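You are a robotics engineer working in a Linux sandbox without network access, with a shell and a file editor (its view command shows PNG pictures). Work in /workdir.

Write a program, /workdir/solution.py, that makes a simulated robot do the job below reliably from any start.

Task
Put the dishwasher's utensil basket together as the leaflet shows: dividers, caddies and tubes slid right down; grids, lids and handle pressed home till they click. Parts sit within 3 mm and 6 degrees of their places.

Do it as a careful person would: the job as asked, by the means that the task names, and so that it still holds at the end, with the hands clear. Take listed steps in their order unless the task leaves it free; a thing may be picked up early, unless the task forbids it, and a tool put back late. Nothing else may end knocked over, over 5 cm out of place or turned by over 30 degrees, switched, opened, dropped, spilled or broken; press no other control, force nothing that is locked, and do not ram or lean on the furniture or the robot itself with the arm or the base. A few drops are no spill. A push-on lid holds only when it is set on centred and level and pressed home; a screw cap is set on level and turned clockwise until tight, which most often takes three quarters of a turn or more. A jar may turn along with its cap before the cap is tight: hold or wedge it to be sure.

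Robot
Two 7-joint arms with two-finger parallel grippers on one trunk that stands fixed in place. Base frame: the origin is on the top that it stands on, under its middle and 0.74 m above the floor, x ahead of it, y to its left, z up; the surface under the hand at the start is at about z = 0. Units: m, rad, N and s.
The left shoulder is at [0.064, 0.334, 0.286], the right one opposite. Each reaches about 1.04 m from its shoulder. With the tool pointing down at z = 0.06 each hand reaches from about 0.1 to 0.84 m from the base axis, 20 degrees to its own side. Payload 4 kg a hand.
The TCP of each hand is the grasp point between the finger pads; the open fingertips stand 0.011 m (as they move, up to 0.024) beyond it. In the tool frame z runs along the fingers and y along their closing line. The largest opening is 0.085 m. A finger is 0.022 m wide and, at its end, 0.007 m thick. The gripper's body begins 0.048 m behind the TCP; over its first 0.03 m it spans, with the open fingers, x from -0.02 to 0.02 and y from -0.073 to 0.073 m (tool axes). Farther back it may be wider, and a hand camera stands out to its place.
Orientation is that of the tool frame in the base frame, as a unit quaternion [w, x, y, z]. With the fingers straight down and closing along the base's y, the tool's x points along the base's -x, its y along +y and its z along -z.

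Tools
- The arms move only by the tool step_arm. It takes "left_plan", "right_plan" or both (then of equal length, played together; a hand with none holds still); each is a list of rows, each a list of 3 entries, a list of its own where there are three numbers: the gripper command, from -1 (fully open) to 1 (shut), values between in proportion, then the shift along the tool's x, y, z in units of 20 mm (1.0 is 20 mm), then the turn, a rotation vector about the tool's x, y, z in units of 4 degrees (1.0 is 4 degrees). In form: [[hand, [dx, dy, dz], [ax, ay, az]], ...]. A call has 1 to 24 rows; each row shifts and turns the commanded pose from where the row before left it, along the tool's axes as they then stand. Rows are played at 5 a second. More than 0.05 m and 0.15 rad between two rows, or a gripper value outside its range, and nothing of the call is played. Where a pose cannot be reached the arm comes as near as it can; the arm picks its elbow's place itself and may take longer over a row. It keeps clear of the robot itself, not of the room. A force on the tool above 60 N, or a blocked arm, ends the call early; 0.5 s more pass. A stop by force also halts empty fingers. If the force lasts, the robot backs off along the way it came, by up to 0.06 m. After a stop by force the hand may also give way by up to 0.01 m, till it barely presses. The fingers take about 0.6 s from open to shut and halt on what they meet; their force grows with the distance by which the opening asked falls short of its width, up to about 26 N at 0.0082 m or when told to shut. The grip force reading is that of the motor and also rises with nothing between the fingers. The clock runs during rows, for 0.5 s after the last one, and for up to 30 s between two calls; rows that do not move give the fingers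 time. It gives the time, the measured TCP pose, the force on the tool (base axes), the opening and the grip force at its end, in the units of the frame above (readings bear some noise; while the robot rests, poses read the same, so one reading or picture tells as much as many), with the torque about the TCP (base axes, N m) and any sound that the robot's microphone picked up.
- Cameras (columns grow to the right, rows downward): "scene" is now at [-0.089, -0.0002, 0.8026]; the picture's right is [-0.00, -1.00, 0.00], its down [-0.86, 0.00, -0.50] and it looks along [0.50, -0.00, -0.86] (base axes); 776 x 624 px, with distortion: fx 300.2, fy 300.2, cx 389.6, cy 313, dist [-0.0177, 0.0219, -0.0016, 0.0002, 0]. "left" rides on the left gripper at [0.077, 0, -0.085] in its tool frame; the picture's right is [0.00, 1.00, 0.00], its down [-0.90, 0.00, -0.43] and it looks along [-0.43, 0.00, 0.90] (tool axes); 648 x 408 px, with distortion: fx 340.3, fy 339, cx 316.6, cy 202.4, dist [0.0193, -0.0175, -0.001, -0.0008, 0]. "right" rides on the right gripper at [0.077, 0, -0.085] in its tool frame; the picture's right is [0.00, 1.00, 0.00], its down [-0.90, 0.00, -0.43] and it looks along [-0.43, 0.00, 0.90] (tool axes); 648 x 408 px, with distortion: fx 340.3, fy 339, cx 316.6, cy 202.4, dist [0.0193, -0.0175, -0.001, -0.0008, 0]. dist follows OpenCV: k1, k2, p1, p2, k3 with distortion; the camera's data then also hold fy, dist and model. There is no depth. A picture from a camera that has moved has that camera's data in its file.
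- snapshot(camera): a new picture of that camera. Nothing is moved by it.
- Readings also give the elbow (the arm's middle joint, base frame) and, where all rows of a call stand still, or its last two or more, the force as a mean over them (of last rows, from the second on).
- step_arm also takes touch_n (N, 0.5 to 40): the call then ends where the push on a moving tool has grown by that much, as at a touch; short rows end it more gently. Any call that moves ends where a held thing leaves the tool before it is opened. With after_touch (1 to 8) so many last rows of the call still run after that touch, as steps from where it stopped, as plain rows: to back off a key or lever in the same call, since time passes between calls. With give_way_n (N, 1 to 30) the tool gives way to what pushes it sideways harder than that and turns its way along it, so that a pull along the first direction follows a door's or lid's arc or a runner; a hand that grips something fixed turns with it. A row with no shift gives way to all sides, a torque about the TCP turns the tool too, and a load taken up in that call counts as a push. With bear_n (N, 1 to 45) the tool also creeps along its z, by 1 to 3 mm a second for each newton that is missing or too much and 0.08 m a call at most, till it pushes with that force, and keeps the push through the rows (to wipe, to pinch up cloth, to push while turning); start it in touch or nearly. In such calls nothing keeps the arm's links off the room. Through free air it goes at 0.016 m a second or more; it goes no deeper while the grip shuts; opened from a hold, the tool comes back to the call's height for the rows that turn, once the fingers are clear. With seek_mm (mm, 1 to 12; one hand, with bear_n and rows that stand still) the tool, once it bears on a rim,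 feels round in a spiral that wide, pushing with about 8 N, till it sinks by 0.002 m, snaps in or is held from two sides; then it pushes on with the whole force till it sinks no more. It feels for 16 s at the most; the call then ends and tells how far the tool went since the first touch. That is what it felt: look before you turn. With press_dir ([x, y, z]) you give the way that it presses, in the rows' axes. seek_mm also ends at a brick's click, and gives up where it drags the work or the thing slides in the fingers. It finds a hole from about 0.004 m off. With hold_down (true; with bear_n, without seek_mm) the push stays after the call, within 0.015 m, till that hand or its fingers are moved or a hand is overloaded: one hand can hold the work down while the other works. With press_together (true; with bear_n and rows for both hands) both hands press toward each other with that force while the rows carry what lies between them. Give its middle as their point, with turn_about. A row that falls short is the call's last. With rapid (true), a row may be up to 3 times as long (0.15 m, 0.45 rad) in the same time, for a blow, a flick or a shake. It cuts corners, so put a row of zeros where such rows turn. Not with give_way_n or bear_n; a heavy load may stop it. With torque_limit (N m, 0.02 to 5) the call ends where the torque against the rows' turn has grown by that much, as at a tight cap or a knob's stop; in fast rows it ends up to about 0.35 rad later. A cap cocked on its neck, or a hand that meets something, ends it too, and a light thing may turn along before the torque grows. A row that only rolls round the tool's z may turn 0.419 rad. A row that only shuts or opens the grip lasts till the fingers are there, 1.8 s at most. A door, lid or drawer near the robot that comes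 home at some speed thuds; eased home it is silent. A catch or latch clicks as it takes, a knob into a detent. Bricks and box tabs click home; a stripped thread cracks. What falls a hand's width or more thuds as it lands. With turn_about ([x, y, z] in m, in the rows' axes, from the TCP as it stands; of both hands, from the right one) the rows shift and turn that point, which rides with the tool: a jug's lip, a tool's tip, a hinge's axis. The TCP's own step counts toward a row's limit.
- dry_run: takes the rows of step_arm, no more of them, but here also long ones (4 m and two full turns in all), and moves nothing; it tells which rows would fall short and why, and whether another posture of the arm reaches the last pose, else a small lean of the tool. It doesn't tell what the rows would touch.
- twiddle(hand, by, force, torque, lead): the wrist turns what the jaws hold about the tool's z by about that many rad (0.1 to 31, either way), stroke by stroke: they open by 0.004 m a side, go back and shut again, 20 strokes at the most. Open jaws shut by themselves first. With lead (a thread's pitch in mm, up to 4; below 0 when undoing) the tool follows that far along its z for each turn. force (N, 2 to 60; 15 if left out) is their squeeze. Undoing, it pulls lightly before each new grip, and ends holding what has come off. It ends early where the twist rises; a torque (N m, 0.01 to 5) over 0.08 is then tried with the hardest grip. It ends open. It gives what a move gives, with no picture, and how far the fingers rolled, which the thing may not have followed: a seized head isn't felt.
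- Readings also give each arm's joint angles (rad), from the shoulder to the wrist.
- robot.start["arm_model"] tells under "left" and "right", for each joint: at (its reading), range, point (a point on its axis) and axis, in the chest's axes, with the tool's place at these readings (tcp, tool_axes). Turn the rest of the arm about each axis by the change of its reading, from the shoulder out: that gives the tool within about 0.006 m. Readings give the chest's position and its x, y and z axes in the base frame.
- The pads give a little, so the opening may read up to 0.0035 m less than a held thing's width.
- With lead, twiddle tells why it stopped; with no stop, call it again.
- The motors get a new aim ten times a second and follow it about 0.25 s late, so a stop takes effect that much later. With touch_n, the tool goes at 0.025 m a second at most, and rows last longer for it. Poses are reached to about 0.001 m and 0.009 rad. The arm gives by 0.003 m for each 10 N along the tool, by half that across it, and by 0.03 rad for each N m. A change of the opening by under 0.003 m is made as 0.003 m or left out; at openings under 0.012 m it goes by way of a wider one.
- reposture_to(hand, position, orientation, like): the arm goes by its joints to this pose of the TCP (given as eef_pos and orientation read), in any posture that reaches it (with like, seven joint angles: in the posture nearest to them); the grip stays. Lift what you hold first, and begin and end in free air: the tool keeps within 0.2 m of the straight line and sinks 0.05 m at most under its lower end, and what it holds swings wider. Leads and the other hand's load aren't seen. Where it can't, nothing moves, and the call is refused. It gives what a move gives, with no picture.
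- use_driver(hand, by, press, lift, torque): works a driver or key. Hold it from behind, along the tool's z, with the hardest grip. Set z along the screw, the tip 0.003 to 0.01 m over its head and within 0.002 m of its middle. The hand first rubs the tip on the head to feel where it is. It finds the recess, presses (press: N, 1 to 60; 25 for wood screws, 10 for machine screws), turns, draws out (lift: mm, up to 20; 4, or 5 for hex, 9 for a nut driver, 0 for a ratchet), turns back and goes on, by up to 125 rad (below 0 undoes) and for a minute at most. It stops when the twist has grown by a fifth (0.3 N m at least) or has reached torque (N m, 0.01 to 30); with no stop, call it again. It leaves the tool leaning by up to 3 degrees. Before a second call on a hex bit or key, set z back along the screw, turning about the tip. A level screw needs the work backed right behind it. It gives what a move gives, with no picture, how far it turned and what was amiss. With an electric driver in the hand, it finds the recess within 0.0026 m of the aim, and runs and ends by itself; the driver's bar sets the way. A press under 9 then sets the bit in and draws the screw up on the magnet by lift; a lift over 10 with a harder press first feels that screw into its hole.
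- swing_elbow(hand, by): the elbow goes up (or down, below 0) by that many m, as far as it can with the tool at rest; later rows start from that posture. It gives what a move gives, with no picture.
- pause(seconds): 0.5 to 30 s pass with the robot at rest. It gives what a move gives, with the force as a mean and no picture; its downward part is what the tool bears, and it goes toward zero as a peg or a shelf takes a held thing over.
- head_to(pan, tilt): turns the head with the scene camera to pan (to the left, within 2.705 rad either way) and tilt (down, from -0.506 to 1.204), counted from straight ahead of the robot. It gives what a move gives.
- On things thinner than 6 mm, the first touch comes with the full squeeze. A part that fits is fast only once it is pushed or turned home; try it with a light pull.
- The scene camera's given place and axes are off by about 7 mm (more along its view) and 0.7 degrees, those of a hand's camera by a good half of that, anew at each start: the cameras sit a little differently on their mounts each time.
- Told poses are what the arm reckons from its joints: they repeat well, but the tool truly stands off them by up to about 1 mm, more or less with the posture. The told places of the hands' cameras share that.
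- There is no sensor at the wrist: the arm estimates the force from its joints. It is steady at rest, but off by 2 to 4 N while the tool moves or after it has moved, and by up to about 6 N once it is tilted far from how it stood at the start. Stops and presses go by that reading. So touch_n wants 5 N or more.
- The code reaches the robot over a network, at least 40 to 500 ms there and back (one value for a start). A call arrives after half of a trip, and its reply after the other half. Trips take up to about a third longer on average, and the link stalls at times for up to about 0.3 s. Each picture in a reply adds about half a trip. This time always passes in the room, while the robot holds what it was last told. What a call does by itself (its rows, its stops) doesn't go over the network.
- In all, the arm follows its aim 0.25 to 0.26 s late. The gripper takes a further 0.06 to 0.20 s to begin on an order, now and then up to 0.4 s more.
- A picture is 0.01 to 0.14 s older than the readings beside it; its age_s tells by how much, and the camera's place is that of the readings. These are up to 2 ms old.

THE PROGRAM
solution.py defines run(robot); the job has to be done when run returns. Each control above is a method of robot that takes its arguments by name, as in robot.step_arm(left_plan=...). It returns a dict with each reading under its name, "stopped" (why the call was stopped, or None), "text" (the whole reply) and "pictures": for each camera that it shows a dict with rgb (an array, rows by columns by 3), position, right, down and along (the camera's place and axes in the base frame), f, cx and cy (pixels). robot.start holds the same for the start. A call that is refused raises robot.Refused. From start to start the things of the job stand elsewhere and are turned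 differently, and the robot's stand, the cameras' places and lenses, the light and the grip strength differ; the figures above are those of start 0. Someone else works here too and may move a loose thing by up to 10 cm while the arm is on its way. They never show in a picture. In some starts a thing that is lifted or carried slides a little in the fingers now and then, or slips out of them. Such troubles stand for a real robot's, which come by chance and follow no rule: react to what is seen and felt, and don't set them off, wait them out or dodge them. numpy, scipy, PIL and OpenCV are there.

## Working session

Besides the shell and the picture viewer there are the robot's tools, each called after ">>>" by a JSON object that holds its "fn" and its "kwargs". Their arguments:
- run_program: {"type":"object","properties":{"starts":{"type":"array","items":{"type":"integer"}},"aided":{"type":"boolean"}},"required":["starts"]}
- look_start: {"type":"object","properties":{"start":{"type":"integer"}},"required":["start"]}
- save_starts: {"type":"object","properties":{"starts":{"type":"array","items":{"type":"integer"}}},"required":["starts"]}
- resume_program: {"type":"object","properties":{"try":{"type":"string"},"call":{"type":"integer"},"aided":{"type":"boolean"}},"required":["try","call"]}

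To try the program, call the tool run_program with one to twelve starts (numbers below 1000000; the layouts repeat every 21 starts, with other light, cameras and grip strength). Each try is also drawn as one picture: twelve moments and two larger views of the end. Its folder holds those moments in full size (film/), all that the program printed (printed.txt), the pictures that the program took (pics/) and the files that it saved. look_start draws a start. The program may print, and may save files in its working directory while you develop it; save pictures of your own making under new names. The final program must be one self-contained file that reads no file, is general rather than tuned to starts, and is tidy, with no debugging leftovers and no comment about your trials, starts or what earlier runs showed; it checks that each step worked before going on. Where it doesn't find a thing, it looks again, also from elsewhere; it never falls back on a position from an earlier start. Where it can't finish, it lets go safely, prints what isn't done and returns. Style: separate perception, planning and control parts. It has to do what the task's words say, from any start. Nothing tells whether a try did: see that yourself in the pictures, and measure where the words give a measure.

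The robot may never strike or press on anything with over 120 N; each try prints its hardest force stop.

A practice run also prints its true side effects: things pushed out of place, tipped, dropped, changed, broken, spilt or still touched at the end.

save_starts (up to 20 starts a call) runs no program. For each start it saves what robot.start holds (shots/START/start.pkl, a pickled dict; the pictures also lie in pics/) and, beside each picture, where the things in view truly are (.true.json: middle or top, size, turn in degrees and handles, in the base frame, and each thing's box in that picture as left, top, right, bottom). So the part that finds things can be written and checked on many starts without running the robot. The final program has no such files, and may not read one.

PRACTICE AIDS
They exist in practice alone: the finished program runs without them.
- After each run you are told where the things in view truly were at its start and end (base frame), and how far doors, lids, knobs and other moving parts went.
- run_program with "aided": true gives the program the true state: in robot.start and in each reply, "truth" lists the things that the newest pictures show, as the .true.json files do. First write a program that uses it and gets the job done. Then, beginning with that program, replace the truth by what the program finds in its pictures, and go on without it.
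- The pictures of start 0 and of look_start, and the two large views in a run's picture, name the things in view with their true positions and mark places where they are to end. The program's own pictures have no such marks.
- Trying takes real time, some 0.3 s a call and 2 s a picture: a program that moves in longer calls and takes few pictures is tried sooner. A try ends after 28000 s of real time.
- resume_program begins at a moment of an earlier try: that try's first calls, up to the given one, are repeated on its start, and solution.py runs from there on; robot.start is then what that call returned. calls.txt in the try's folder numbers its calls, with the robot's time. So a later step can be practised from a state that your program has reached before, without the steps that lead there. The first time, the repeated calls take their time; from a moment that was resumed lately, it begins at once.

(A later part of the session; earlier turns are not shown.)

```bash
cd /workdir/dev; cat src/l_job.py src/h_ways.py
```

```text
from k_fitter import *  #DEV


# ======================================================================
# The job
# ======================================================================

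PATIENCE = 40       # looks, moves and tries that may go by without a part being seated


class GivenUp(Exception):
    pass


class Job:
    def __init__(self, robot):
        readings = dict(robot.start)
        self.arms = [Arm(robot, readings, name) for name in ("left", "right")]
        self.world = World()
        self.space = Space(self.world, self.arms)
        self.planner = Planner(self.world, self.space)
        self.pilot = Pilot(self.space)
        self.scout = Scout(self.world, self.space, self.pilot)
        self.handler = Handler(self.world, self.space, self.pilot)
        self.fitter = Fitter(self.world, self.space, self.pilot, self.handler)
        self.doubtful_place = None      # where to look before going on
        self.basket_place = None        # where the basket stood before it was lifted
        self.searches, self.slides, self.tippings = 0, 0, 0

    def run(self):
        try:
            self.scout.first_look()
            while self.world.next_seats():
                self.fill_one_seat()
        except Exception as reason:
            print("Stopped:", reason)
            note(traceback.format_exc())  #LOG
        self.finish()

    def fill_one_seat(self):
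        seats = self.world.next_seats()
        self.searches, self.planner.failed = 0, []
        for _ in range(PATIENCE):
            try:
                self.advance(self.world.next_seats())
            except Trouble as trouble:
                note("TROUBLE", trouble)  #LOG
                self.doubtful_place = self.doubtful_place if trouble.place is None else trouble.place
                if isinstance(trouble, Slipped) and trouble.body is not self.world.basket:
                    self.world.things.remove(trouble.body)
            if any(seat.part for seat in seats):
                return
        raise GivenUp(f"a {seats[0].shape.name} could not be put in")

    def advance(self, seats):
        """Does the next thing that is needed to fill one of the seats."""
        world, shape = self.world, seats[0].shape
        if self.doubtful_place is not None:
            return self.look_again()
        holder = next((arm for arm in self.arms if arm.load), None)
        if holder:
            return self.pass_on(holder, seats)
        parts = world.loose(shape)
        for seat, part in product(seats, parts):
            home = world.host(seat).pose @ seat.pose
            if world.lodges_in(seat, part) and (seat.clicked or not self.planner.failures_at(home)):
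                with self.remembering(home):
                    return self.press_home(seat, part)
        if world.missing(shape) and (self.searches < 3 or not parts):
            return self.search(shape)
        strays = list(filter(world.is_astray, parts))
        if not strays:
            self.make_room()
        pick = self.planner.best_pick(strays or parts, seats)
        if strays and shape in INNER_PARTS and (pick is None or len(self.planner.failed) > 1):
            return self.tip_out()
        if pick is None:
            return self.free_up(max(strays or parts, key=lambda part: part.middle[2]))
        note_pick(pick)  #LOG
        with self.remembering(pick.part.pose @ pick.grip.pose):
            self.handler.pick(pick)
        return self.pass_on(pick.arm, seats)

    def look_again(self):
        place, self.doubtful_place = self.doubtful_place, None
        self.scout.look_around(place)

    @contextmanager
    def remembering(self, pose):
        """Notes a failure against this pose, so that another way is tried next."""
        try:
            yield
        except Slipped:
            raise
        except Trouble:
            self.planner.failed.append(pose)
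            raise

    def pass_on(self, arm, seats):
        """Takes the held part to a seat, or to where it can be gripped better."""
        part = arm.load
        placing = part.shape is seats[0].shape and self.planner.onward(arm, part, arm.grip, seats)
        note_placing(placing)  #LOG
        if not placing:
            self.lay_down(arm)
        elif placing.seat:
            with self.remembering(self.world.host(placing.seat).pose @ placing.goal @ arm.grip.pose):
                self.fitter.mount(arm, placing)
        elif placing.taking:
            self.handler.hand_over(arm, placing)
        else:
            self.handler.set_down(arm, placing.goal)

    def lay_down(self, arm):
        if arm.load is self.world.basket:
            goal = self.planner.basket_return(arm, self.basket_place)
            note("basket back", tw(self.basket_place, goal))  #LOG
        else:
            goal = self.planner.laying(arm, arm.load, arm.grip)
        if goal is None:
            raise GivenUp(f"there is no room to lay the {arm.load.shape.name} down")
        self.handler.set_down(arm, goal)
        self.doubtful_place = goal[:3, 3]

    def free_up(self, part):
        """Where no hand gets at a part: slides the basket away from it, or else drags it into the open."""
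        if any(self.make_room([Solid(part.pose, part.shape.bounds, room * MM)]) for room in (80, 45)):
            self.doubtful_place = part.middle
            return
        plan = self.planner.dragging(part)
        if not plan:
            self.planner.failed = []
            raise Trouble(f"no hand gets at the {part.shape.name}", part.middle)
        pick, move = plan
        note("drag", pick.arm.name, np.round(part.middle, 3), np.round(move, 3), round(pick.cost, 1))  #LOG
        self.planner.failed.append(part.pose @ pick.grip.pose)
        self.doubtful_place = part.middle + move / 2
        self.handler.drag(pick, move)

    def press_home(self, seat, part):
        pick = cheapest(self.planner.picks(part, seating_grips(part.shape)))
        if pick is None:
            raise Trouble(f"no hand gets at the {part.shape.name} to press it home")
        self.fitter.press_home(pick, seat)
        self.fitter.confirm(self.scout.views_of(part.middle), seat, part)

    def search(self, shape):
        """Looks over the whole table for a part; if it isn't there, it may be hidden in the basket."""
        self.searches += 1
        if self.searches > 4:
            raise GivenUp(f"a {shape.name} is nowhere to be seen")
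        if self.searches % 2 == 0 and shape in INNER_PARTS:
            self.tip_out()
        else:
            self.scout.search_table(0.3 + 0.04 * self.searches)

    def tip_out(self):
        """Pours what lies loose in the basket onto the table."""
        world, self.tippings = self.world, self.tippings + 1
        if self.tippings > 6:
            raise GivenUp("tipping the basket out doesn't help")
        for seat in [seat for seat in world.seats if seat.part and seat.shape is DIVIDER]:
            self.lay_aside(world.vacate(seat))
        strays = [part for shape in PARTS for part in world.loose(shape) if world.is_astray(part)]
        plan = self.planner.pouring()
        note("tip out", plan and (plan[0].arm.name, plan[1], np.round(plan[0].grip.pose[:3, 3] / MM)))  #LOG
        if plan is None:
            raise GivenUp("the basket can't be tipped out")
        (pick, spot, tools), self.basket_place = plan, world.basket.pose
        with self.remembering(pick.part.pose @ pick.grip.pose):
            self.handler.pick(pick)
        world.things = [body for body in world.things if body not in strays]
        self.planner.failed, self.doubtful_place = [], (spot + self.basket_place[:3, 3]) / 2
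        self.handler.pour(pick.arm, tools)

    def lay_aside(self, divider):
        """Takes a divider from its slot to the table if a hand gets at it, lest it fall out on another part."""
        pick = cheapest(self.planner.picks(divider, seating_grips(DIVIDER)))
        if pick:
            note_pick(pick)  #LOG
            with suppress(Trouble):
                self.handler.draw_out(pick)
            if pick.arm.load:
                self.lay_down(pick.arm)
                self.look_again()

    def make_room(self, in_the_way=()):
        """Slides the basket aside if it is too near other things or these solids; tells whether it did."""
        plan = self.slides < 6 and self.planner.basket_slide(list(in_the_way))
        if plan:
            pick, goal = plan
            self.slides += 1
            note("slide basket", pick.arm.name, tw(self.world.basket.pose, goal))  #LOG
            with self.remembering(pick.part.pose @ pick.grip.pose):
                self.handler.slide_basket(pick, goal)
        return bool(plan)

    def finish(self):
        """Lets go of whatever is held, takes the hands clear and tells what is left to do."""
        for arm, release in product(self.arms, (self.lay_down, self.handler.set_down_below)):
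            with suppress(Exception):
                if arm.load:
                    release(arm)
        for arm in self.arms:
            with suppress(Exception):
                self.pilot.make_way_for(arm)
        left = [seat.shape.name for seat in self.world.seats if not seat.part]
        print("Not done: " + ", ".join(left) if left else "The basket is put together.")


def run(robot):
    Job(robot).run()
from g_routes import *  #DEV


# ======================================================================
# Planning: how a part gets to its seat
# ======================================================================

MEETING_PLACE = np.array([0.36, 0.0, 0.27])
POURING_LEAN, POURING_ANGLE = 50, 145      # degrees, of the hand on the basket and of the basket


@dataclass
class Pick:
    arm: object
    part: Body
    grip: Grip
    cost: float


@dataclass
class Placing:
    """Where a held part goes next: into a seat, into the other hand or, with neither, onto the table."""
    goal: np.ndarray        # in the frame of the seat's host, or else in the base frame
    cost: float
    seat: Seat = None
    taking: Grip = None


def cheapest(options):
    return min((option for option in options if option and option.cost < np.inf),
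               key=lambda option: option.cost, default=None)


def approach(pose, grip):
    """Poses of the tool on its way off a thing at this pose, with the grip opened."""
    away = unit(pose[:3, :3] @ grip.retreat)
    poses = [frame(away * distance) @ pose @ grip.pose for distance in (0 if grip.seating else 3.5 * MM, 0.03, 0.07)]
    return [*poses, shift(z=0.06) @ poses[-1]]


class Planner:
    def __init__(self, world, space):
        self.world, self.space = world, space
        self.failed = []        # poses of the tool at which something went wrong

    def failures_at(self, tool, reach=8 * MM, turned=8 * DEG):
        gaps = [gap_between(tool, pose) for pose in self.failed]
        return sum(distance < reach and angle < turned for distance, angle in gaps)

    def picks(self, part, grips):
        """The ways to take hold of the part with these grips."""
        itself = [Solid(part.pose, part.shape.hull, 0.3 * MM)]
        around = [TABLE, *self.space.thing_solids([part])]
        obstacles = {arm: self.space.obstacles(arm, [part], parked=True) for arm in self.space.arms}
        for grip in grips:
            poses = approach(part.pose, grip)
            if not (clear([Solid(poses[0], finger_boxes(grip.width))], around)
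                    and clear((Solid(pose, hand_boxes(grip.opening)) for pose in poses), itself)):
                continue
            ways = []
            for arm in self.space.arms:
                across = 1.5 * (part.middle[1] * arm.kinematics.shoulder[1] < -0.03)
                effort = self.space.effort(arm, poses, obstacles[arm], grip.opening)
                ways += [Pick(arm, part, grip, grip.cost + across + effort)] if effort < np.inf else []
            yield from sorted(ways, key=lambda way: way.cost)

    def direct_pick(self, part, seats):
        """The best way to take the part straight to one of the seats, or None."""
        ways = []
        for pick in self.picks(part, seating_grips(part.shape)):
            if not ways or pick.cost < cheapest(ways).cost:
                seating = self.seating(pick.arm, part, pick.grip, seats)
                setbacks = 3 * self.failures_at(part.pose @ pick.grip.pose)
                ways += [replace(pick, cost=pick.cost + seating.cost + setbacks)] if seating else []
        return cheapest(ways)

    def best_pick(self, parts, seats):
        """A pick that leads to a seat, at once or by a second grip; failing that, one that moves a part."""
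        direct, fallback = cheapest(self.direct_pick(part, seats) for part in parts), None
        if direct:
            return direct
        for part in sorted(parts, key=is_upright):
            if self.failures_at(frame(part.middle), 50 * MM, np.pi) > 1:
                continue
            grips = [grip for grip in pinches(part) if not self.failures_at(part.pose @ grip.pose, 20 * MM)]
            fallback = fallback or next(self.picks(part, grips), None)
            useful = (grip for grip in grips if self.stands_up(part, grip) or any(self.takings(part, grip)))
            for pick in islice(self.picks(part, useful), 30):
                if self.onward(pick.arm, part, pick.grip, seats):
                    return pick
        return fallback

    def onward(self, arm, part, grip, seats):
        """What brings a part that is held like this nearer to a seat, or None."""
        return (self.seating(arm, part, grip, seats) or self.stopover(arm, part, grip, seats)
                or self.handover(arm, part, grip, seats))

    def seating(self, arm, part, grip, seats):
        if not grip.seating:
            return None
        obstacles, ways = self.space.obstacles(arm, [part], parked=True), []
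        loose = self.space.thing_solids([part, *self.world.assembly])
        for seat, way in product(seats, HANDLING[part.shape].turns):
            goal = seat.pose @ way
            pose = self.world.host(seat).pose @ goal
            if not clear([Solid(pose, part.shape.bounds + [0 * UP, UP])], loose, -4 * MM):
                continue
            effort = self.space.effort(arm, approach(pose, grip), obstacles, grip.width + 10 * MM)
            camera_outward = part.shape is LID and (goal @ grip.pose)[0, 0] > 0
            failures = self.failures_at(pose @ grip.pose)
            ways += [Placing(goal, effort + 2 * camera_outward + 3 * failures, seat)] if failures < 2 else []
        return cheapest(ways)

    @staticmethod
    def stands_up(part, grip):
        """Whether the part can be stood on the table from this grip."""
        return not HANDLING[part.shape].plate and Solid(grip.pose, hand_boxes(grip.opening)).low[2] > 1 * MM

    def stopover(self, arm, part, grip, seats):
        """Where to stand the part so that it can be taken straight to a seat from there, or None."""
        if not self.stands_up(part, grip):
            return None
        obstacles, start = self.space.obstacles(arm, [part], parked=True), part.pose
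        for spot in self.space.open_spots([part]):
            ways = []
            for yaw in range(0, 360, 45):
                part.pose = goal = frame(spot) @ turn(z=yaw * DEG)
                effort = self.space.effort(arm, approach(goal, grip), obstacles, grip.opening)
                if effort < np.inf and clear([Solid(goal, part.shape.bounds)], self.space.thing_solids([part]), 8 * MM):
                    pick = self.direct_pick(part, seats)
                    ways += [Placing(goal, effort + pick.cost)] if pick else []
            part.pose = start
            if ways:
                return cheapest(ways)
        return None

    @staticmethod
    def takings(part, grip):
        """The seating grips that a second hand can take while the first one has this grip."""
        first = [Solid(grip.backed(share), hand_boxes(opening))
                 for share, opening in ((0, grip.width), (0, grip.opening), (0.5, grip.opening))]
        for taking in seating_grips(part.shape)[:10]:
            second = [Solid(taking.backed(share), hand_boxes(taking.opening)) for share in (0, 0.5)]
            if clear(second, first, 8 * MM):
                yield taking

    def handover(self, arm, part, grip, seats):
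        """Where in the air the other hand can take the part over and go on to a seat, or None."""
        taker = self.space.other(arm)
        takings = (taking for taking in self.takings(part, grip) if self.seating(taker, part, taking, seats))
        obstacles = {each: self.space.obstacles(each, [part], parked=True) for each in (arm, taker)}
        across = unit(taker.kinematics.shoulder - arm.kinematics.shoulder)
        ways = []
        for taking, axes in product(islice(takings, 2), Rotation.random(1500, 0).as_matrix()):
            giving_way, taking_way = axes @ grip.pose[:3, 2], axes @ taking.pose[:3, 2]
            if max(giving_way[2], taking_way[2]) > 0.15 or unit(giving_way - taking_way) @ across < 0.75:
                continue
            goal = frame(MEETING_PLACE, axes) @ frame(-part.shape.middle)
            paths = {arm: [goal @ grip.backed(share) for share in (0, 2)],
                     taker: [goal @ taking.backed(share) for share in (0, 1, 2)]}
            effort = sum(self.space.effort(each, paths[each], obstacles[each], WIDEST) for each in paths)
            if effort < np.inf:
                giving, coming = (arm_solids(each, each.kinematics.solve(paths[each][0]), WIDEST) for each in paths)
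                if clear(giving[:2], coming, 40 * MM) and clear(coming[:2], giving, 40 * MM):
                    ways.append(Placing(goal, taking.cost + effort + giving_way[2] + taking_way[2], taking=taking))
        return cheapest(ways)

    def laying(self, arm, part, grip):
        """Where to lay the held part down in the open, as flat as the hand allows; or None."""
        obstacles = self.space.obstacles(arm, [part], parked=True)
        roll = 50 * DEG * (HANDLING[part.shape].plate and grip.width < 20 * MM)
        tilt = frame(axes=(turn(x=roll) @ DOWN @ inverse(grip.pose))[:3, :3])
        rest = resting(part.shape, np.eye(4) if self.stands_up(part, grip) and grip.seating else tilt)
        rest = shift(z=max(0.0, -Solid(rest @ grip.pose, hand_boxes(grip.width)).low[2])) @ rest
        for spot in self.space.open_spots([part]):
            goals = [frame(spot) @ turn(z=yaw * DEG) @ rest for yaw in range(0, 360, 30)]
            way = cheapest(Placing(goal, self.space.effort(arm, approach(goal, grip), obstacles, grip.opening))
                           for goal in goals
                           if clear([Solid(goal, part.shape.bounds)], self.space.thing_solids([part])))
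            if way:
                return way.goal
        return None

    def dragging(self, part):
        """A pick with shut fingers that drags a part into the open, and the shift to make; or None."""
        others = [Solid(solid.pose, solid.boxes) for solid in (*self.space.thing_solids([part]), MAST)]
        moves = []

        def is_free(move):
            return clear([Solid(frame(move + 3 * MM * UP) @ part.pose, part.shape.hull)], others)

        for direction in (rotation((0, 0, angle))[:, 0] for angle in np.radians(range(0, 360, 15))):
            moves += takewhile(is_free, (direction * length for length in np.arange(10, 160, 10) * MM))
        if not moves:
            return None
        lengths = np.linalg.norm(moves, axis=1).clip(0, 0.1)
        move = moves[np.argmax(self.space.openness(part.middle * (1, 1, 0) + moves, others) + 0.4 * lengths)]
        grips = []
        for lean, yaw in product((0, 20, -20, 40, -40), range(0, 360, 45)):
            tool = frame(part.middle) @ turn(z=yaw * DEG) @ turn(y=lean * DEG) @ DOWN @ shift(z=-fingertip(0))
            while separation(tool, finger_boxes(20 * MM), part.pose, part.shape.bounds[None]) < 1 * MM:
                tool = shift(z=2 * MM) @ tool
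            grips.append(Grip(inverse(part.pose) @ tool, 0.0, part.pose[2, :3] * 50 * MM, abs(lean) / 20))
        for pick in self.picks(part, [grip for grip in grips if not self.failures_at(part.pose @ grip.pose)]):
            if self.can_shift(pick, frame(move) @ part.pose, [part]):
                return pick, move
        return None

    def can_shift(self, pick, goal, without):
        obstacles = self.space.obstacles(pick.arm, without, parked=True)
        return self.space.effort(pick.arm, approach(goal, pick.grip), obstacles, pick.grip.opening) < 2

    def basket_spots(self, near, in_the_way):
        """Poses of the basket, the nearest first, clear of these solids and with room for what will hang on it."""
        world = self.world
        early = {*INNER_PARTS, *(seat.shape for seat in world.next_seats())}
        others = self.space.thing_solids([*world.assembly, *(part for shape in early for part in world.loose(shape))])
        taken = [(inverse(world.basket.pose) @ body.pose, body.shape.bounds) for body in world.assembly]
        needed = []
        for seat in world.seats:
            if HANDLING[seat.shape].railed and not seat.part:
                grip = seating_grips(seat.shape)[0]
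                needed += [(seat.pose, seat.shape.bounds), (seat.pose @ grip.pose, hand_boxes(grip.opening))]
        moves = [(x, y, yaw * DEG) for x, y in lattice_of(5 * MM, 0.12, 0.09) for yaw in (0, 8, -8, 16, -16)]
        moves.sort(key=lambda move: np.hypot(*move[:2]) + 0.12 * abs(move[2]))
        for extra, (x, y, yaw) in [(1.5 * MM, moves[0]), *product((7 * MM, 2 * MM), moves)]:
            pose = shift(x, y) @ near @ turn(z=yaw) if x or y or yaw else near
            if all(clear((Solid(pose @ place, boxes) for place, boxes in room), obstacles, extra)
                   for room, obstacles in ((taken, in_the_way), (needed, others))):
                yield pose

    def basket_slide(self, in_the_way):
        """A pick with which to slide the basket to where it has room, and that pose; None if it may stay."""
        basket, assembly = self.world.basket, self.world.assembly
        if next(self.basket_spots(basket.pose, in_the_way), basket.pose) is basket.pose:
            return None
        goal = next(self.basket_spots(basket.pose, in_the_way + self.space.thing_solids(assembly)), None)
        grips = [grip for grip in pinches(basket, leans=[0])
                 if abs(grip.pose[1, 1]) > 0.9 and not self.failures_at(basket.pose @ grip.pose, 25 * MM, np.pi)]
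        return next(((pick, goal) for pick in self.picks(basket, grips)
                     if goal is not None and self.can_shift(pick, goal, assembly)), None)

    def basket_return(self, arm, place):
        """Where to stand the held basket: at that place, unless something lies there now."""
        pick, spots = Pick(arm, arm.load, arm.grip, 0.0), self.basket_spots(place, self.space.thing_solids())
        return next((pose for pose in islice(spots, 200) if self.can_shift(pick, pose, [])), place)

    def pouring(self):
        """A pick of the basket, a spot on the table and the tool's poses that tip it out there; or None."""
        basket = self.world.basket
        grips = [grip for grip in pinches(basket, leans=(POURING_LEAN, -POURING_LEAN))
                 if abs(grip.pose[1, 1]) > 0.9 and not self.failures_at(basket.pose @ grip.pose, 35 * MM, np.pi)]
        picks, spots = list(islice(self.picks(basket, grips), 24)), self.space.open_spots([basket])
        others = [*self.space.thing_solids([basket]), MAST, *map(base_solid, self.space.arms)]
        for height, pick in product((25 * MM, 60 * MM, 100 * MM), picks):
            obstacles, ways = self.space.obstacles(pick.arm, [basket], parked=True), []
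            for spot, yaw in product(spots, range(0, 360, 20)):
                poses = pouring_poses(frame(spot + UP * height) @ turn(z=yaw * DEG), np.sign(pick.grip.pose[0, 2]))
                if clear((Solid(pose, basket.shape.bounds) for pose in poses[::-1]), others, 10 * MM):
                    tools = [pose @ pick.grip.pose for pose in poses]
                    ways.append((self.space.effort(pick.arm, tools, obstacles, pick.grip.width), spot, tools))
            effort, spot, tools = min(ways, key=lambda way: way[0], default=(np.inf, None, None))
            if effort < np.inf:
                return pick, spot, tools
        return None


def pouring_poses(spot, end):
    """Poses that tip the basket over its end (1 or -1) towards the spot's x, and then draw it off."""
    lip, poses = np.array([end * BASKET.bounds[1, 0], 0, BASKET.bounds[1, 2]]), []
    for angle in np.radians(np.linspace(POURING_LEAN, POURING_ANGLE, 8)):
        tipped = turn(y=angle) @ turn(z=np.pi * (end < 0)) @ frame(-lip)
        height = np.interp(angle, (POURING_LEAN * DEG, np.pi / 2), (80 * MM, 0))
        poses.append(spot @ shift(z=height - Solid(tipped, BASKET.bounds).low[2]) @ tipped)
    return [*poses, poses[-1] @ shift(z=-90 * MM)]
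```

```bash
cd /workdir/dev; cat src/f_world.py src/g_routes.py
```

```text
from e_kinematics import *  #DEV


# ======================================================================
# Planning: what the leaflet asks for
# ======================================================================

HALF_TURN = turn(z=np.pi)


@dataclass(frozen=True)
class Handling:
    """How one kind of part is held and put in; lengths in its own frame."""
    width: float            # between the pads
    depth: float            # height of the fingertips
    mouth: float            # height above its seat at which it enters
    key: tuple              # the point that has to meet the mouth
    plate: bool = False     # goes into slots; held by its faces
    railed: bool = False    # goes into a channel; only one way round
    clicks: bool = False

    @property
    def turns(self):
        return [np.eye(4)] if self.railed else [np.eye(4), HALF_TURN]


COVER = Handling(6 * MM, 12 * MM, 8 * MM, (0, 0, 0), clicks=True)
HANDLING = {
    DIVIDER: Handling(3 * MM, 64 * MM, 96 * MM, (0, 41.5 * MM, 0), plate=True),
    HANDLE: Handling(10 * MM, 126 * MM, 96 * MM, (0, 41.5 * MM, 0), plate=True, clicks=True),
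    CADDY: Handling(56 * MM, 45 * MM, 56 * MM, (-30.7 * MM, 0, 6 * MM), railed=True),
    TUBE: Handling(24 * MM, 60 * MM, 56 * MM, (-17.7 * MM, 0, 6 * MM), railed=True),
    SPOON_GRID: COVER, FORK_GRID: COVER, LID: COVER,
}
INNER_PARTS = (DIVIDER, SPOON_GRID, FORK_GRID)      # these go in while the basket is still open and bare


@dataclass(eq=False)
class Seat:
    """A part's place in the basket or, if `on` is given, on the part in that seat."""
    shape: Shape
    pose: np.ndarray
    on: object = None
    part: Body = None
    clicked: bool = False


def leaflet_seats():
    """All seats, in the order of the leaflet's steps."""
    def pair(shape, x, y, z, mirrored=False, yaw=0.0):
        return [Seat(shape, shift(side * x * MM, y * MM, z * MM) @ turn(z=yaw + np.pi * (mirrored and side < 0)))
                for side in (1, -1)]

    caddies = pair(CADDY, 134.7, 0, 0, mirrored=True)
    return [*pair(DIVIDER, 52, 0, 4), *pair(SPOON_GRID, 26, 0, 92), *pair(FORK_GRID, 78, 0, 92), *caddies,
            *(Seat(LID, shift(z=62 * MM), caddy) for caddy in caddies),
            *pair(TUBE, 52, -65.3, 0, yaw=-np.pi / 2), Seat(HANDLE, shift(z=4 * MM))]


class World:
    """What is known to stand on the table."""

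    def __init__(self):
        self.seats = leaflet_seats()
        self.basket, self.things = None, []

    @property
    def assembly(self):
        return [self.basket, *(seat.part for seat in self.seats if seat.part in self.things)]

    def next_seats(self):
        """The empty seats of the first step that isn't done."""
        empty = [seat for seat in self.seats if not seat.part]
        return [seat for seat in empty if seat.shape is empty[0].shape]

    def loose(self, shape):
        return [body for body in self.things if body.shape is shape and body not in self.assembly]

    def missing(self, shape):
        wanted = {LEAFLET: 1, TRAY: 2}.get(shape) or sum(seat.shape is shape and not seat.part for seat in self.seats)
        return max(0, wanted - len(self.loose(shape)))

    def is_astray(self, part):
        """Whether a loose part lies in the basket or on it."""
        over = BASKET.bounds + [0 * UP, 50 * MM * UP]
        return box_distance(apply(inverse(self.basket.pose), part.middle[None]), over[None])[0] < 0

    def host(self, seat):
        return seat.on.part if seat.on else self.basket

    def offset(self, seat, part):
        """How far the part's middle stands from its place in the seat, as a twist in the seat's frame."""
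        middle = frame(part.shape.middle)
        relative = inverse(self.host(seat).pose @ seat.pose) @ part.pose
        return min((twist_between(middle, relative @ way @ middle) for way in HANDLING[part.shape].turns),
                   key=lambda twist: np.linalg.norm(twist[3:]))

    def is_home(self, seat, part):
        offset = self.offset(seat, part)
        return np.linalg.norm(offset[:2]) < 3 * MM and np.linalg.norm(offset[3:]) < 6 * DEG and offset[2] < 2.5 * MM

    def lodges_in(self, seat, part):
        """Whether the part seems to have entered the seat, however far."""
        offset = self.offset(seat, part)
        askew = np.arccos(np.clip(part.pose[2, 2], -1, 1)) if part.shape is TUBE else np.linalg.norm(offset[3:])
        entered = offset[2] < max(HANDLING[part.shape].mouth - 15 * MM, 12 * MM)
        return np.linalg.norm(offset[:2]) < 5 * MM and askew < 8 * DEG and entered

    def fill(self, seat, part):
        """Notes the part as seated; one that has no play becomes a piece of its host."""
        seat.part, host = part, self.host(seat)
        if not HANDLING[seat.shape].railed:
            host.shape = host.shape.joined(seat.shape, seat.pose)
            self.things.remove(part)

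    def vacate(self, seat):
        """Notes the part in one of the basket's seats as loose again, and gives it."""
        pieces, self.basket.shape = self.basket.shape.pieces, BASKET
        for shape, pose in pieces:
            if pose is not seat.pose:
                self.basket.shape = self.basket.shape.joined(shape, pose)
        part, seat.part = seat.part, None
        part.pose = self.basket.pose @ seat.pose
        self.things.append(part)
        return part

    def put(self, body, pose):
        """Gives a body a new pose; what hangs on the basket goes along with that."""
        motion = pose @ inverse(body.pose)
        for each in self.assembly if body is self.basket else [body]:
            each.pose = motion @ each.pose


# ======================================================================
# Planning: grips
# ======================================================================

WIDEST = 85 * MM


@dataclass(eq=False)
class Grip:
    """A way to hold a thing, in the thing's frame."""
    pose: np.ndarray        # of the tool
    width: float            # between the pads
    retreat: np.ndarray     # the shift that takes the open fingers well clear of the thing
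    cost: float
    seating: bool = False   # whether the part can be put into its seat like this

    @property
    def opening(self):
        return min(self.width + 20 * MM, WIDEST)

    def backed(self, share=1.0):
        return frame(share * self.retreat) @ self.pose

    def slid_to(self, pose):
        """The grip after the thing has moved in the fingers."""
        distance, angle = gap_between(self.pose, pose)
        return replace(self, pose=pose, seating=self.seating and distance < 20 * MM and angle < 25 * DEG)


def seating_grips(shape):
    """Grips from above, upright first and then leaning about the closing line."""
    handling, grips = HANDLING[shape], []
    retreat = UP * (shape.bounds[1, 2] - handling.depth + 30 * MM)
    for lean, way in product(np.radians([0, 12, -12, 22, -22, 31, -31, 39, -39]), handling.turns):
        depth = handling.depth + (11 * MM * abs(np.sin(lean)) if handling is COVER else 0)
        pose = way @ shift(z=depth) @ turn(z=-np.pi / 2 * handling.plate) @ turn(y=lean) @ DOWN
        grips.append(Grip(pose @ shift(z=-fingertip(handling.width)), handling.width, retreat,
                          abs(lean) / (12 * DEG), seating=True))
    return grips


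def pinch_sites(shape):
    """Middle, closing line and width wherever two opposite faces fit between the pads."""
    for point, normal in zip(*box_faces(shape.hull, 20 * MM)):
        enter, leave = ray_spans(point, -normal[None], shape.hull)
        widths = leave[(enter < leave) & (leave > 2 * MM) & (leave < WIDEST - 1.5 * MM) & (normal.sum() > 0)]
        for width in np.unique(widths.astype(float).round(5)):
            if box_distance(point - normal[None] * (width + 0.2 * MM), shape.hull)[0] > 0:
                yield point - normal * width / 2, normal, width


def pinches(body, leans=(0, 20, -20, 40, -40)):
    """Grips on the body as it lies, leaning by these degrees from the steepest; the best first."""
    shape, down, grips = body.shape, -body.pose[2, :3], []
    for middle, closing, width in pinch_sites(shape):
        steepest = down - closing * (down @ closing)
        if np.linalg.norm(steepest) < 0.35:
            continue
        lever = np.linalg.norm(np.cross(middle - shape.middle, closing))
        tight = width > WIDEST - 5 * MM
        for lean, side, beyond in product(np.radians([0] if tight else leans), (1, -1), (12 * MM, 1.5 * MM)):
            ahead = rotation(closing * lean) @ unit(steepest)
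            axes = np.column_stack([np.cross(side * closing, ahead), side * closing, ahead])
            pose = frame(middle, axes) @ shift(z=beyond - fingertip(width))
            if separation(pose, hand_boxes(width + 2 * MM), np.eye(4), shape.hull) > 0:
                depth = beyond + ((middle - corners_of(shape.bounds)) @ ahead).max()
                cost = (lever / (25 * MM) + np.arccos(np.clip(ahead @ down, -1, 1)) / (20 * DEG)
                        + 1.5 * (beyond < 5 * MM) + 1.5 * tight)
                grips.append(Grip(pose, width, -ahead * min(depth + 30 * MM, 70 * MM), cost))
    return sorted(grips, key=lambda grip: grip.cost)
from f_world import *  #DEV


# ======================================================================
# Planning: keeping clear
# ======================================================================

CARRY_HEIGHT = 0.135


class Solid:
    """Boxes at a pose, and the room to leave around them."""

    def __init__(self, pose, boxes, margin=0.0):
        self.pose, self.boxes, self.margin = pose, np.reshape(boxes, (-1, 2, 3)), margin
        middles = apply(pose, self.boxes.mean(1))
        halves = (self.boxes[:, 1] - self.boxes[:, 0]) / 2 @ np.abs(pose[:3, :3]).T
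        self.low, self.high = (middles - halves).min(0), (middles + halves).max(0)

    def gap(self, other):
        return separation(self.pose, self.boxes, other.pose, other.boxes)

    def meets(self, other, extra=0.0):
        margin = self.margin + other.margin + extra
        return max((self.low - other.high).max(), (other.low - self.high).max()) < margin and self.gap(other) < margin


def clear(solids, obstacles, extra=0.0):
    return not any(solid.meets(obstacle, extra) for solid in solids for obstacle in obstacles)


TABLE = Solid(np.eye(4), block(2000, 2000, (-50, 0)), 1 * MM)
MAST = Solid(np.eye(4), block((-130, 70), 45, (0, 850)), 8 * MM)
UNSURVEYED = [Solid(np.eye(4), block(2000, 2000, (0, 170))), Solid(np.eye(4), block((630, 2000), 2000, (0, 270)))]


def hand_solids(arm, tool, opening=None):
    """The hand and what it holds; with an opening given, the empty hand."""
    solids = [Solid(tool, hand_boxes(arm.opening if opening is None else opening))]
    if arm.load and opening is None:
        solids.append(Solid(tool @ arm.held, arm.load.shape.bounds))
    return solids


def arm_solids(arm, joints, opening=None, margin=0.0):
    solids = [Solid(*link) for link in arm.kinematics.links(joints)]
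    solids += hand_solids(arm, arm.kinematics.forward(joints)[0], opening)
    for solid in solids:
        solid.margin = margin
    return solids


def base_solid(arm):
    return Solid(frame(arm.kinematics.shoulder * (1, 1, 0)), block(46, 46, (0, 335)), 10 * MM)


def park_pose(arm):
    side = np.sign(arm.kinematics.shoulder[1])
    return shift(0.27, 0.6 * side, 0.41 if arm.load else 0.31) @ turn(z=-side * 130 * DEG) @ DOWN


def look_pose(arm, target, azimuth, elevation, distance):
    """The tool's pose that has its camera look at the target from this direction, past the fingers."""
    eye = target + distance * rotation((0, 0, azimuth)) @ rotation((0, -elevation, 0))[:, 0]
    return frame(eye) @ turn(z=azimuth + np.pi) @ turn(y=elevation - 70 * DEG) @ DOWN @ frame(-arm.camera[:3, 3])


def swing_legs(kinematics, start, end):
    """A swing cut into legs in which the tool keeps near the straight line."""
    places = np.array([kinematics.forward(joints)[0][:3, 3] for joints in np.linspace(start, end, 9)])
    straying = np.linalg.norm(places - np.linspace(places[0], places[-1], 9), axis=1).max()
    if straying < 0.18 and places[:, 2].min() > places[[0, -1], 2].min() - 0.04:
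        return [end]
    return swing_legs(kinematics, start, (start + end) / 2) + swing_legs(kinematics, (start + end) / 2, end)


class Space:
    """Where the arms can be and go."""

    def __init__(self, world, arms):
        self.world, self.arms = world, arms
        self.unknown = UNSURVEYED
        self.random = np.random.default_rng(0)

    def other(self, arm):
        return next(other for other in self.arms if other is not arm)

    def thing_solids(self, without=()):
        held = [arm.load for arm in self.arms]
        solids = [Solid(body.pose, body.shape.hull, 2.5 * MM) for body in self.world.things
                  if body not in without and body not in held]
        for leaflet in self.world.loose(LEAFLET):
            behind = frame(leaflet.pose[:3, 3]) @ turn(z=heading(leaflet.pose))
            solids += [Solid(leaflet.pose, block((0, 60), 210, (0, 297)), 6 * MM),
                       Solid(behind, block((190, 900), 2000, (0, 2000)))]
        return solids

    def obstacles(self, arm, without=(), parked=False):
        """All that the arm has to keep clear of; the other arm where it is, or parked."""
        other = self.other(arm)
        joints = other.kinematics.solve(park_pose(other)) if parked else other.joints
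        return [TABLE, MAST, base_solid(other), *arm_solids(other, joints, margin=25 * MM),
                *self.unknown, *self.thing_solids(without)]

    @staticmethod
    def stands_clear(arm, joints, obstacles, opening=None, extra=0.0):
        solids = arm_solids(arm, joints, opening)
        return clear(solids, obstacles, extra) and clear(solids[2:], [base_solid(arm), solids[0]], extra)

    def reachable(self, arm, pose, obstacles):
        joints = arm.kinematics.solve(pose)
        return joints is not None and self.stands_clear(arm, joints, obstacles, extra=8 * MM)

    def effort(self, arm, poses, obstacles, opening=None):
        """How awkward it is for the arm to go through these poses; infinite if it can't."""
        joints, worst = None, 0.0
        for pose in poses:
            joints = arm.kinematics.solve(pose, joints)
            if joints is None or not self.stands_clear(arm, joints, obstacles, opening):
                return np.inf
            tightness = 10 * max(0.0, 0.15 - arm.kinematics.room(joints)) + 4 * max(0.0, 0.9 - abs(joints[3]))
            worst = max(worst, tightness + 3 * abs(joints[2]))
        return worst

    @staticmethod
    def raised(arm, pose, near=None):
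        """The pose moved up till the hand and its load are at carrying height, or as far as it reaches."""
        for rise in np.arange(CARRY_HEIGHT - min(solid.low[2] for solid in hand_solids(arm, pose)), 1 * MM, -10 * MM):
            if arm.kinematics.solve(shift(z=rise) @ pose, near) is not None:
                return shift(z=rise) @ pose
        return pose

    def goes_straight(self, arm, goal):
        obstacles = self.obstacles(arm)
        postures = [arm.kinematics.solve(blend(arm.aim, goal, share), arm.joints) for share in (0.25, 0.5, 0.75, 1)]
        return all(joints is not None and self.stands_clear(arm, joints, obstacles) for joints in postures)

    def route(self, arm, goal):
        """Postures to swing through, the last of them at the goal; None if no way is found."""
        start, end = arm.joints, arm.kinematics.solve(goal)
        obstacles = [copy(obstacle) for obstacle in self.obstacles(arm)]
        for solid, obstacle in product(arm_solids(arm, start), obstacles):
            if solid.meets(obstacle):
                obstacle.margin = solid.gap(obstacle)

        def is_free(joints):
            way_gone = min(np.abs(joints - start).max(), np.abs(joints - end).max())
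            return self.stands_clear(arm, joints, obstacles, extra=min(40 * MM * way_gone - 2 * MM, 10 * MM))

        def joins(first, second):
            count = 2 + int(np.abs(second - first).max() / 0.04)
            return all(map(is_free, self.random.permutation(np.linspace(first, second, count))))

        if end is None or not is_free(end):
            return None
        path = [start, end] if joins(start, end) else self.detour(arm, start, end, is_free, joins)
        return path and [leg for ends in zip(path, path[1:]) for leg in swing_legs(arm.kinematics, *ends)]

    def detour(self, arm, start, end, is_free, joins, count=300):
        """Grows paths from both ends through postures near the direct swing, till they meet."""
        noise = self.random.normal(0, (0.5, 0.3, 0.15, 0.4, 0.3, 0.4, 0.5), (count, 7))
        shares = self.random.uniform(0, 1, (count, 1))
        trees = [[start]], [[end]]
        for via in start + shares * (end - start) + noise * np.linspace(0.2, 1.6, count)[:, None]:
            if arm.kinematics.room(via) < 0.04 or not is_free(via):
                continue
            nearest = [[root, *sorted(rest, key=lambda path: np.abs(path[-1] - via).max())[:2]]
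                       for root, *rest in trees]
            paths = [next(([*path, via] for path in tried if joins(path[-1], via)), None) for tried in nearest]
            if all(paths):
                return paths[0] + paths[1][-2::-1]
            for tree, path in zip(trees, paths):
                tree += [path] if path else []
        return None

    def viewpoint(self, arm, target, azimuth, elevation, distance):
        """A pose from which the arm's camera sees the target from about this direction, or None."""
        obstacles = self.obstacles(arm)
        changes = sorted(product((0, 15, -15, 30, -30, 45, -45), (0, 10, -10, 20)), key=np.linalg.norm)
        poses = (look_pose(arm, target, azimuth + aside * DEG, elevation + higher * DEG, distance)
                 for aside, higher in changes)
        return next((pose for pose in poses if self.reachable(arm, pose, obstacles)), None)

    def watch_poses(self, arm, points, lowest):
        """Poses from which this arm's camera sees the points while the other hand works down to `lowest`."""
        worker = self.other(arm)
        blockers = [*self.thing_solids(), Solid(worker.pose, hand_boxes(worker.opening))]
        closing, options = np.arctan2(*worker.pose[1::-1, 1]), []
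        for turned, elevation, distance in product(np.radians(range(0, 360, 15)), (32, 42), (0.3, 0.37)):
            pose = look_pose(arm, points.mean(0), closing + turned, elevation * DEG, distance)
            eye = (pose @ arm.camera)[:3, 3]
            hidden = np.any([hidden_by(solid.boxes, apply(inverse(solid.pose), eye),
                                       apply(inverse(solid.pose), points), 1 * MM) for solid in blockers], axis=0)
            own_side = unit(eye - points.mean(0)) @ unit(arm.kinematics.shoulder - worker.kinematics.shoulder)
            cost = hidden.mean() + 0.4 * np.sin(turned) ** 2 - 0.15 * own_side + elevation / 200 + distance
            if hidden.mean() < 0.7:
                options.append((cost, pose))
        obstacles = self.obstacles(arm)
        for share in (0.5, 1):
            joints = worker.kinematics.solve(blend(worker.pose, lowest, share), worker.joints)
            obstacles += [] if joints is None else arm_solids(worker, joints, margin=25 * MM)
        options.sort(key=lambda option: option[0])
        return (pose for _, pose in options if self.reachable(arm, pose, obstacles))

    def openness(self, spots, others):
        """How good these places on the table are to work at: with room around them, and before the robot."""
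        solids = [*others, MAST, *map(base_solid, self.arms)]
        room = np.min([box_distance(apply(inverse(solid.pose), spots + UP * height), solid.boxes)
                       for solid in solids for height in (8 * MM, 40 * MM)], axis=0)
        return np.minimum(room, 0.1) - 0.25 * np.linalg.norm(spots - (0.28, 0.04, 0), axis=1)

    def open_spots(self, without):
        spots, others = lattice_of(0.03, 0.15, 0.3, 0) + (0.3, 0, 0), self.thing_solids(without)
        if self.world.basket not in without:
            others.append(Solid(self.world.basket.pose, block(165, (-80, 50), (0, 100))))
        return spots[np.argsort(-self.openness(spots, others))[:4]]
```

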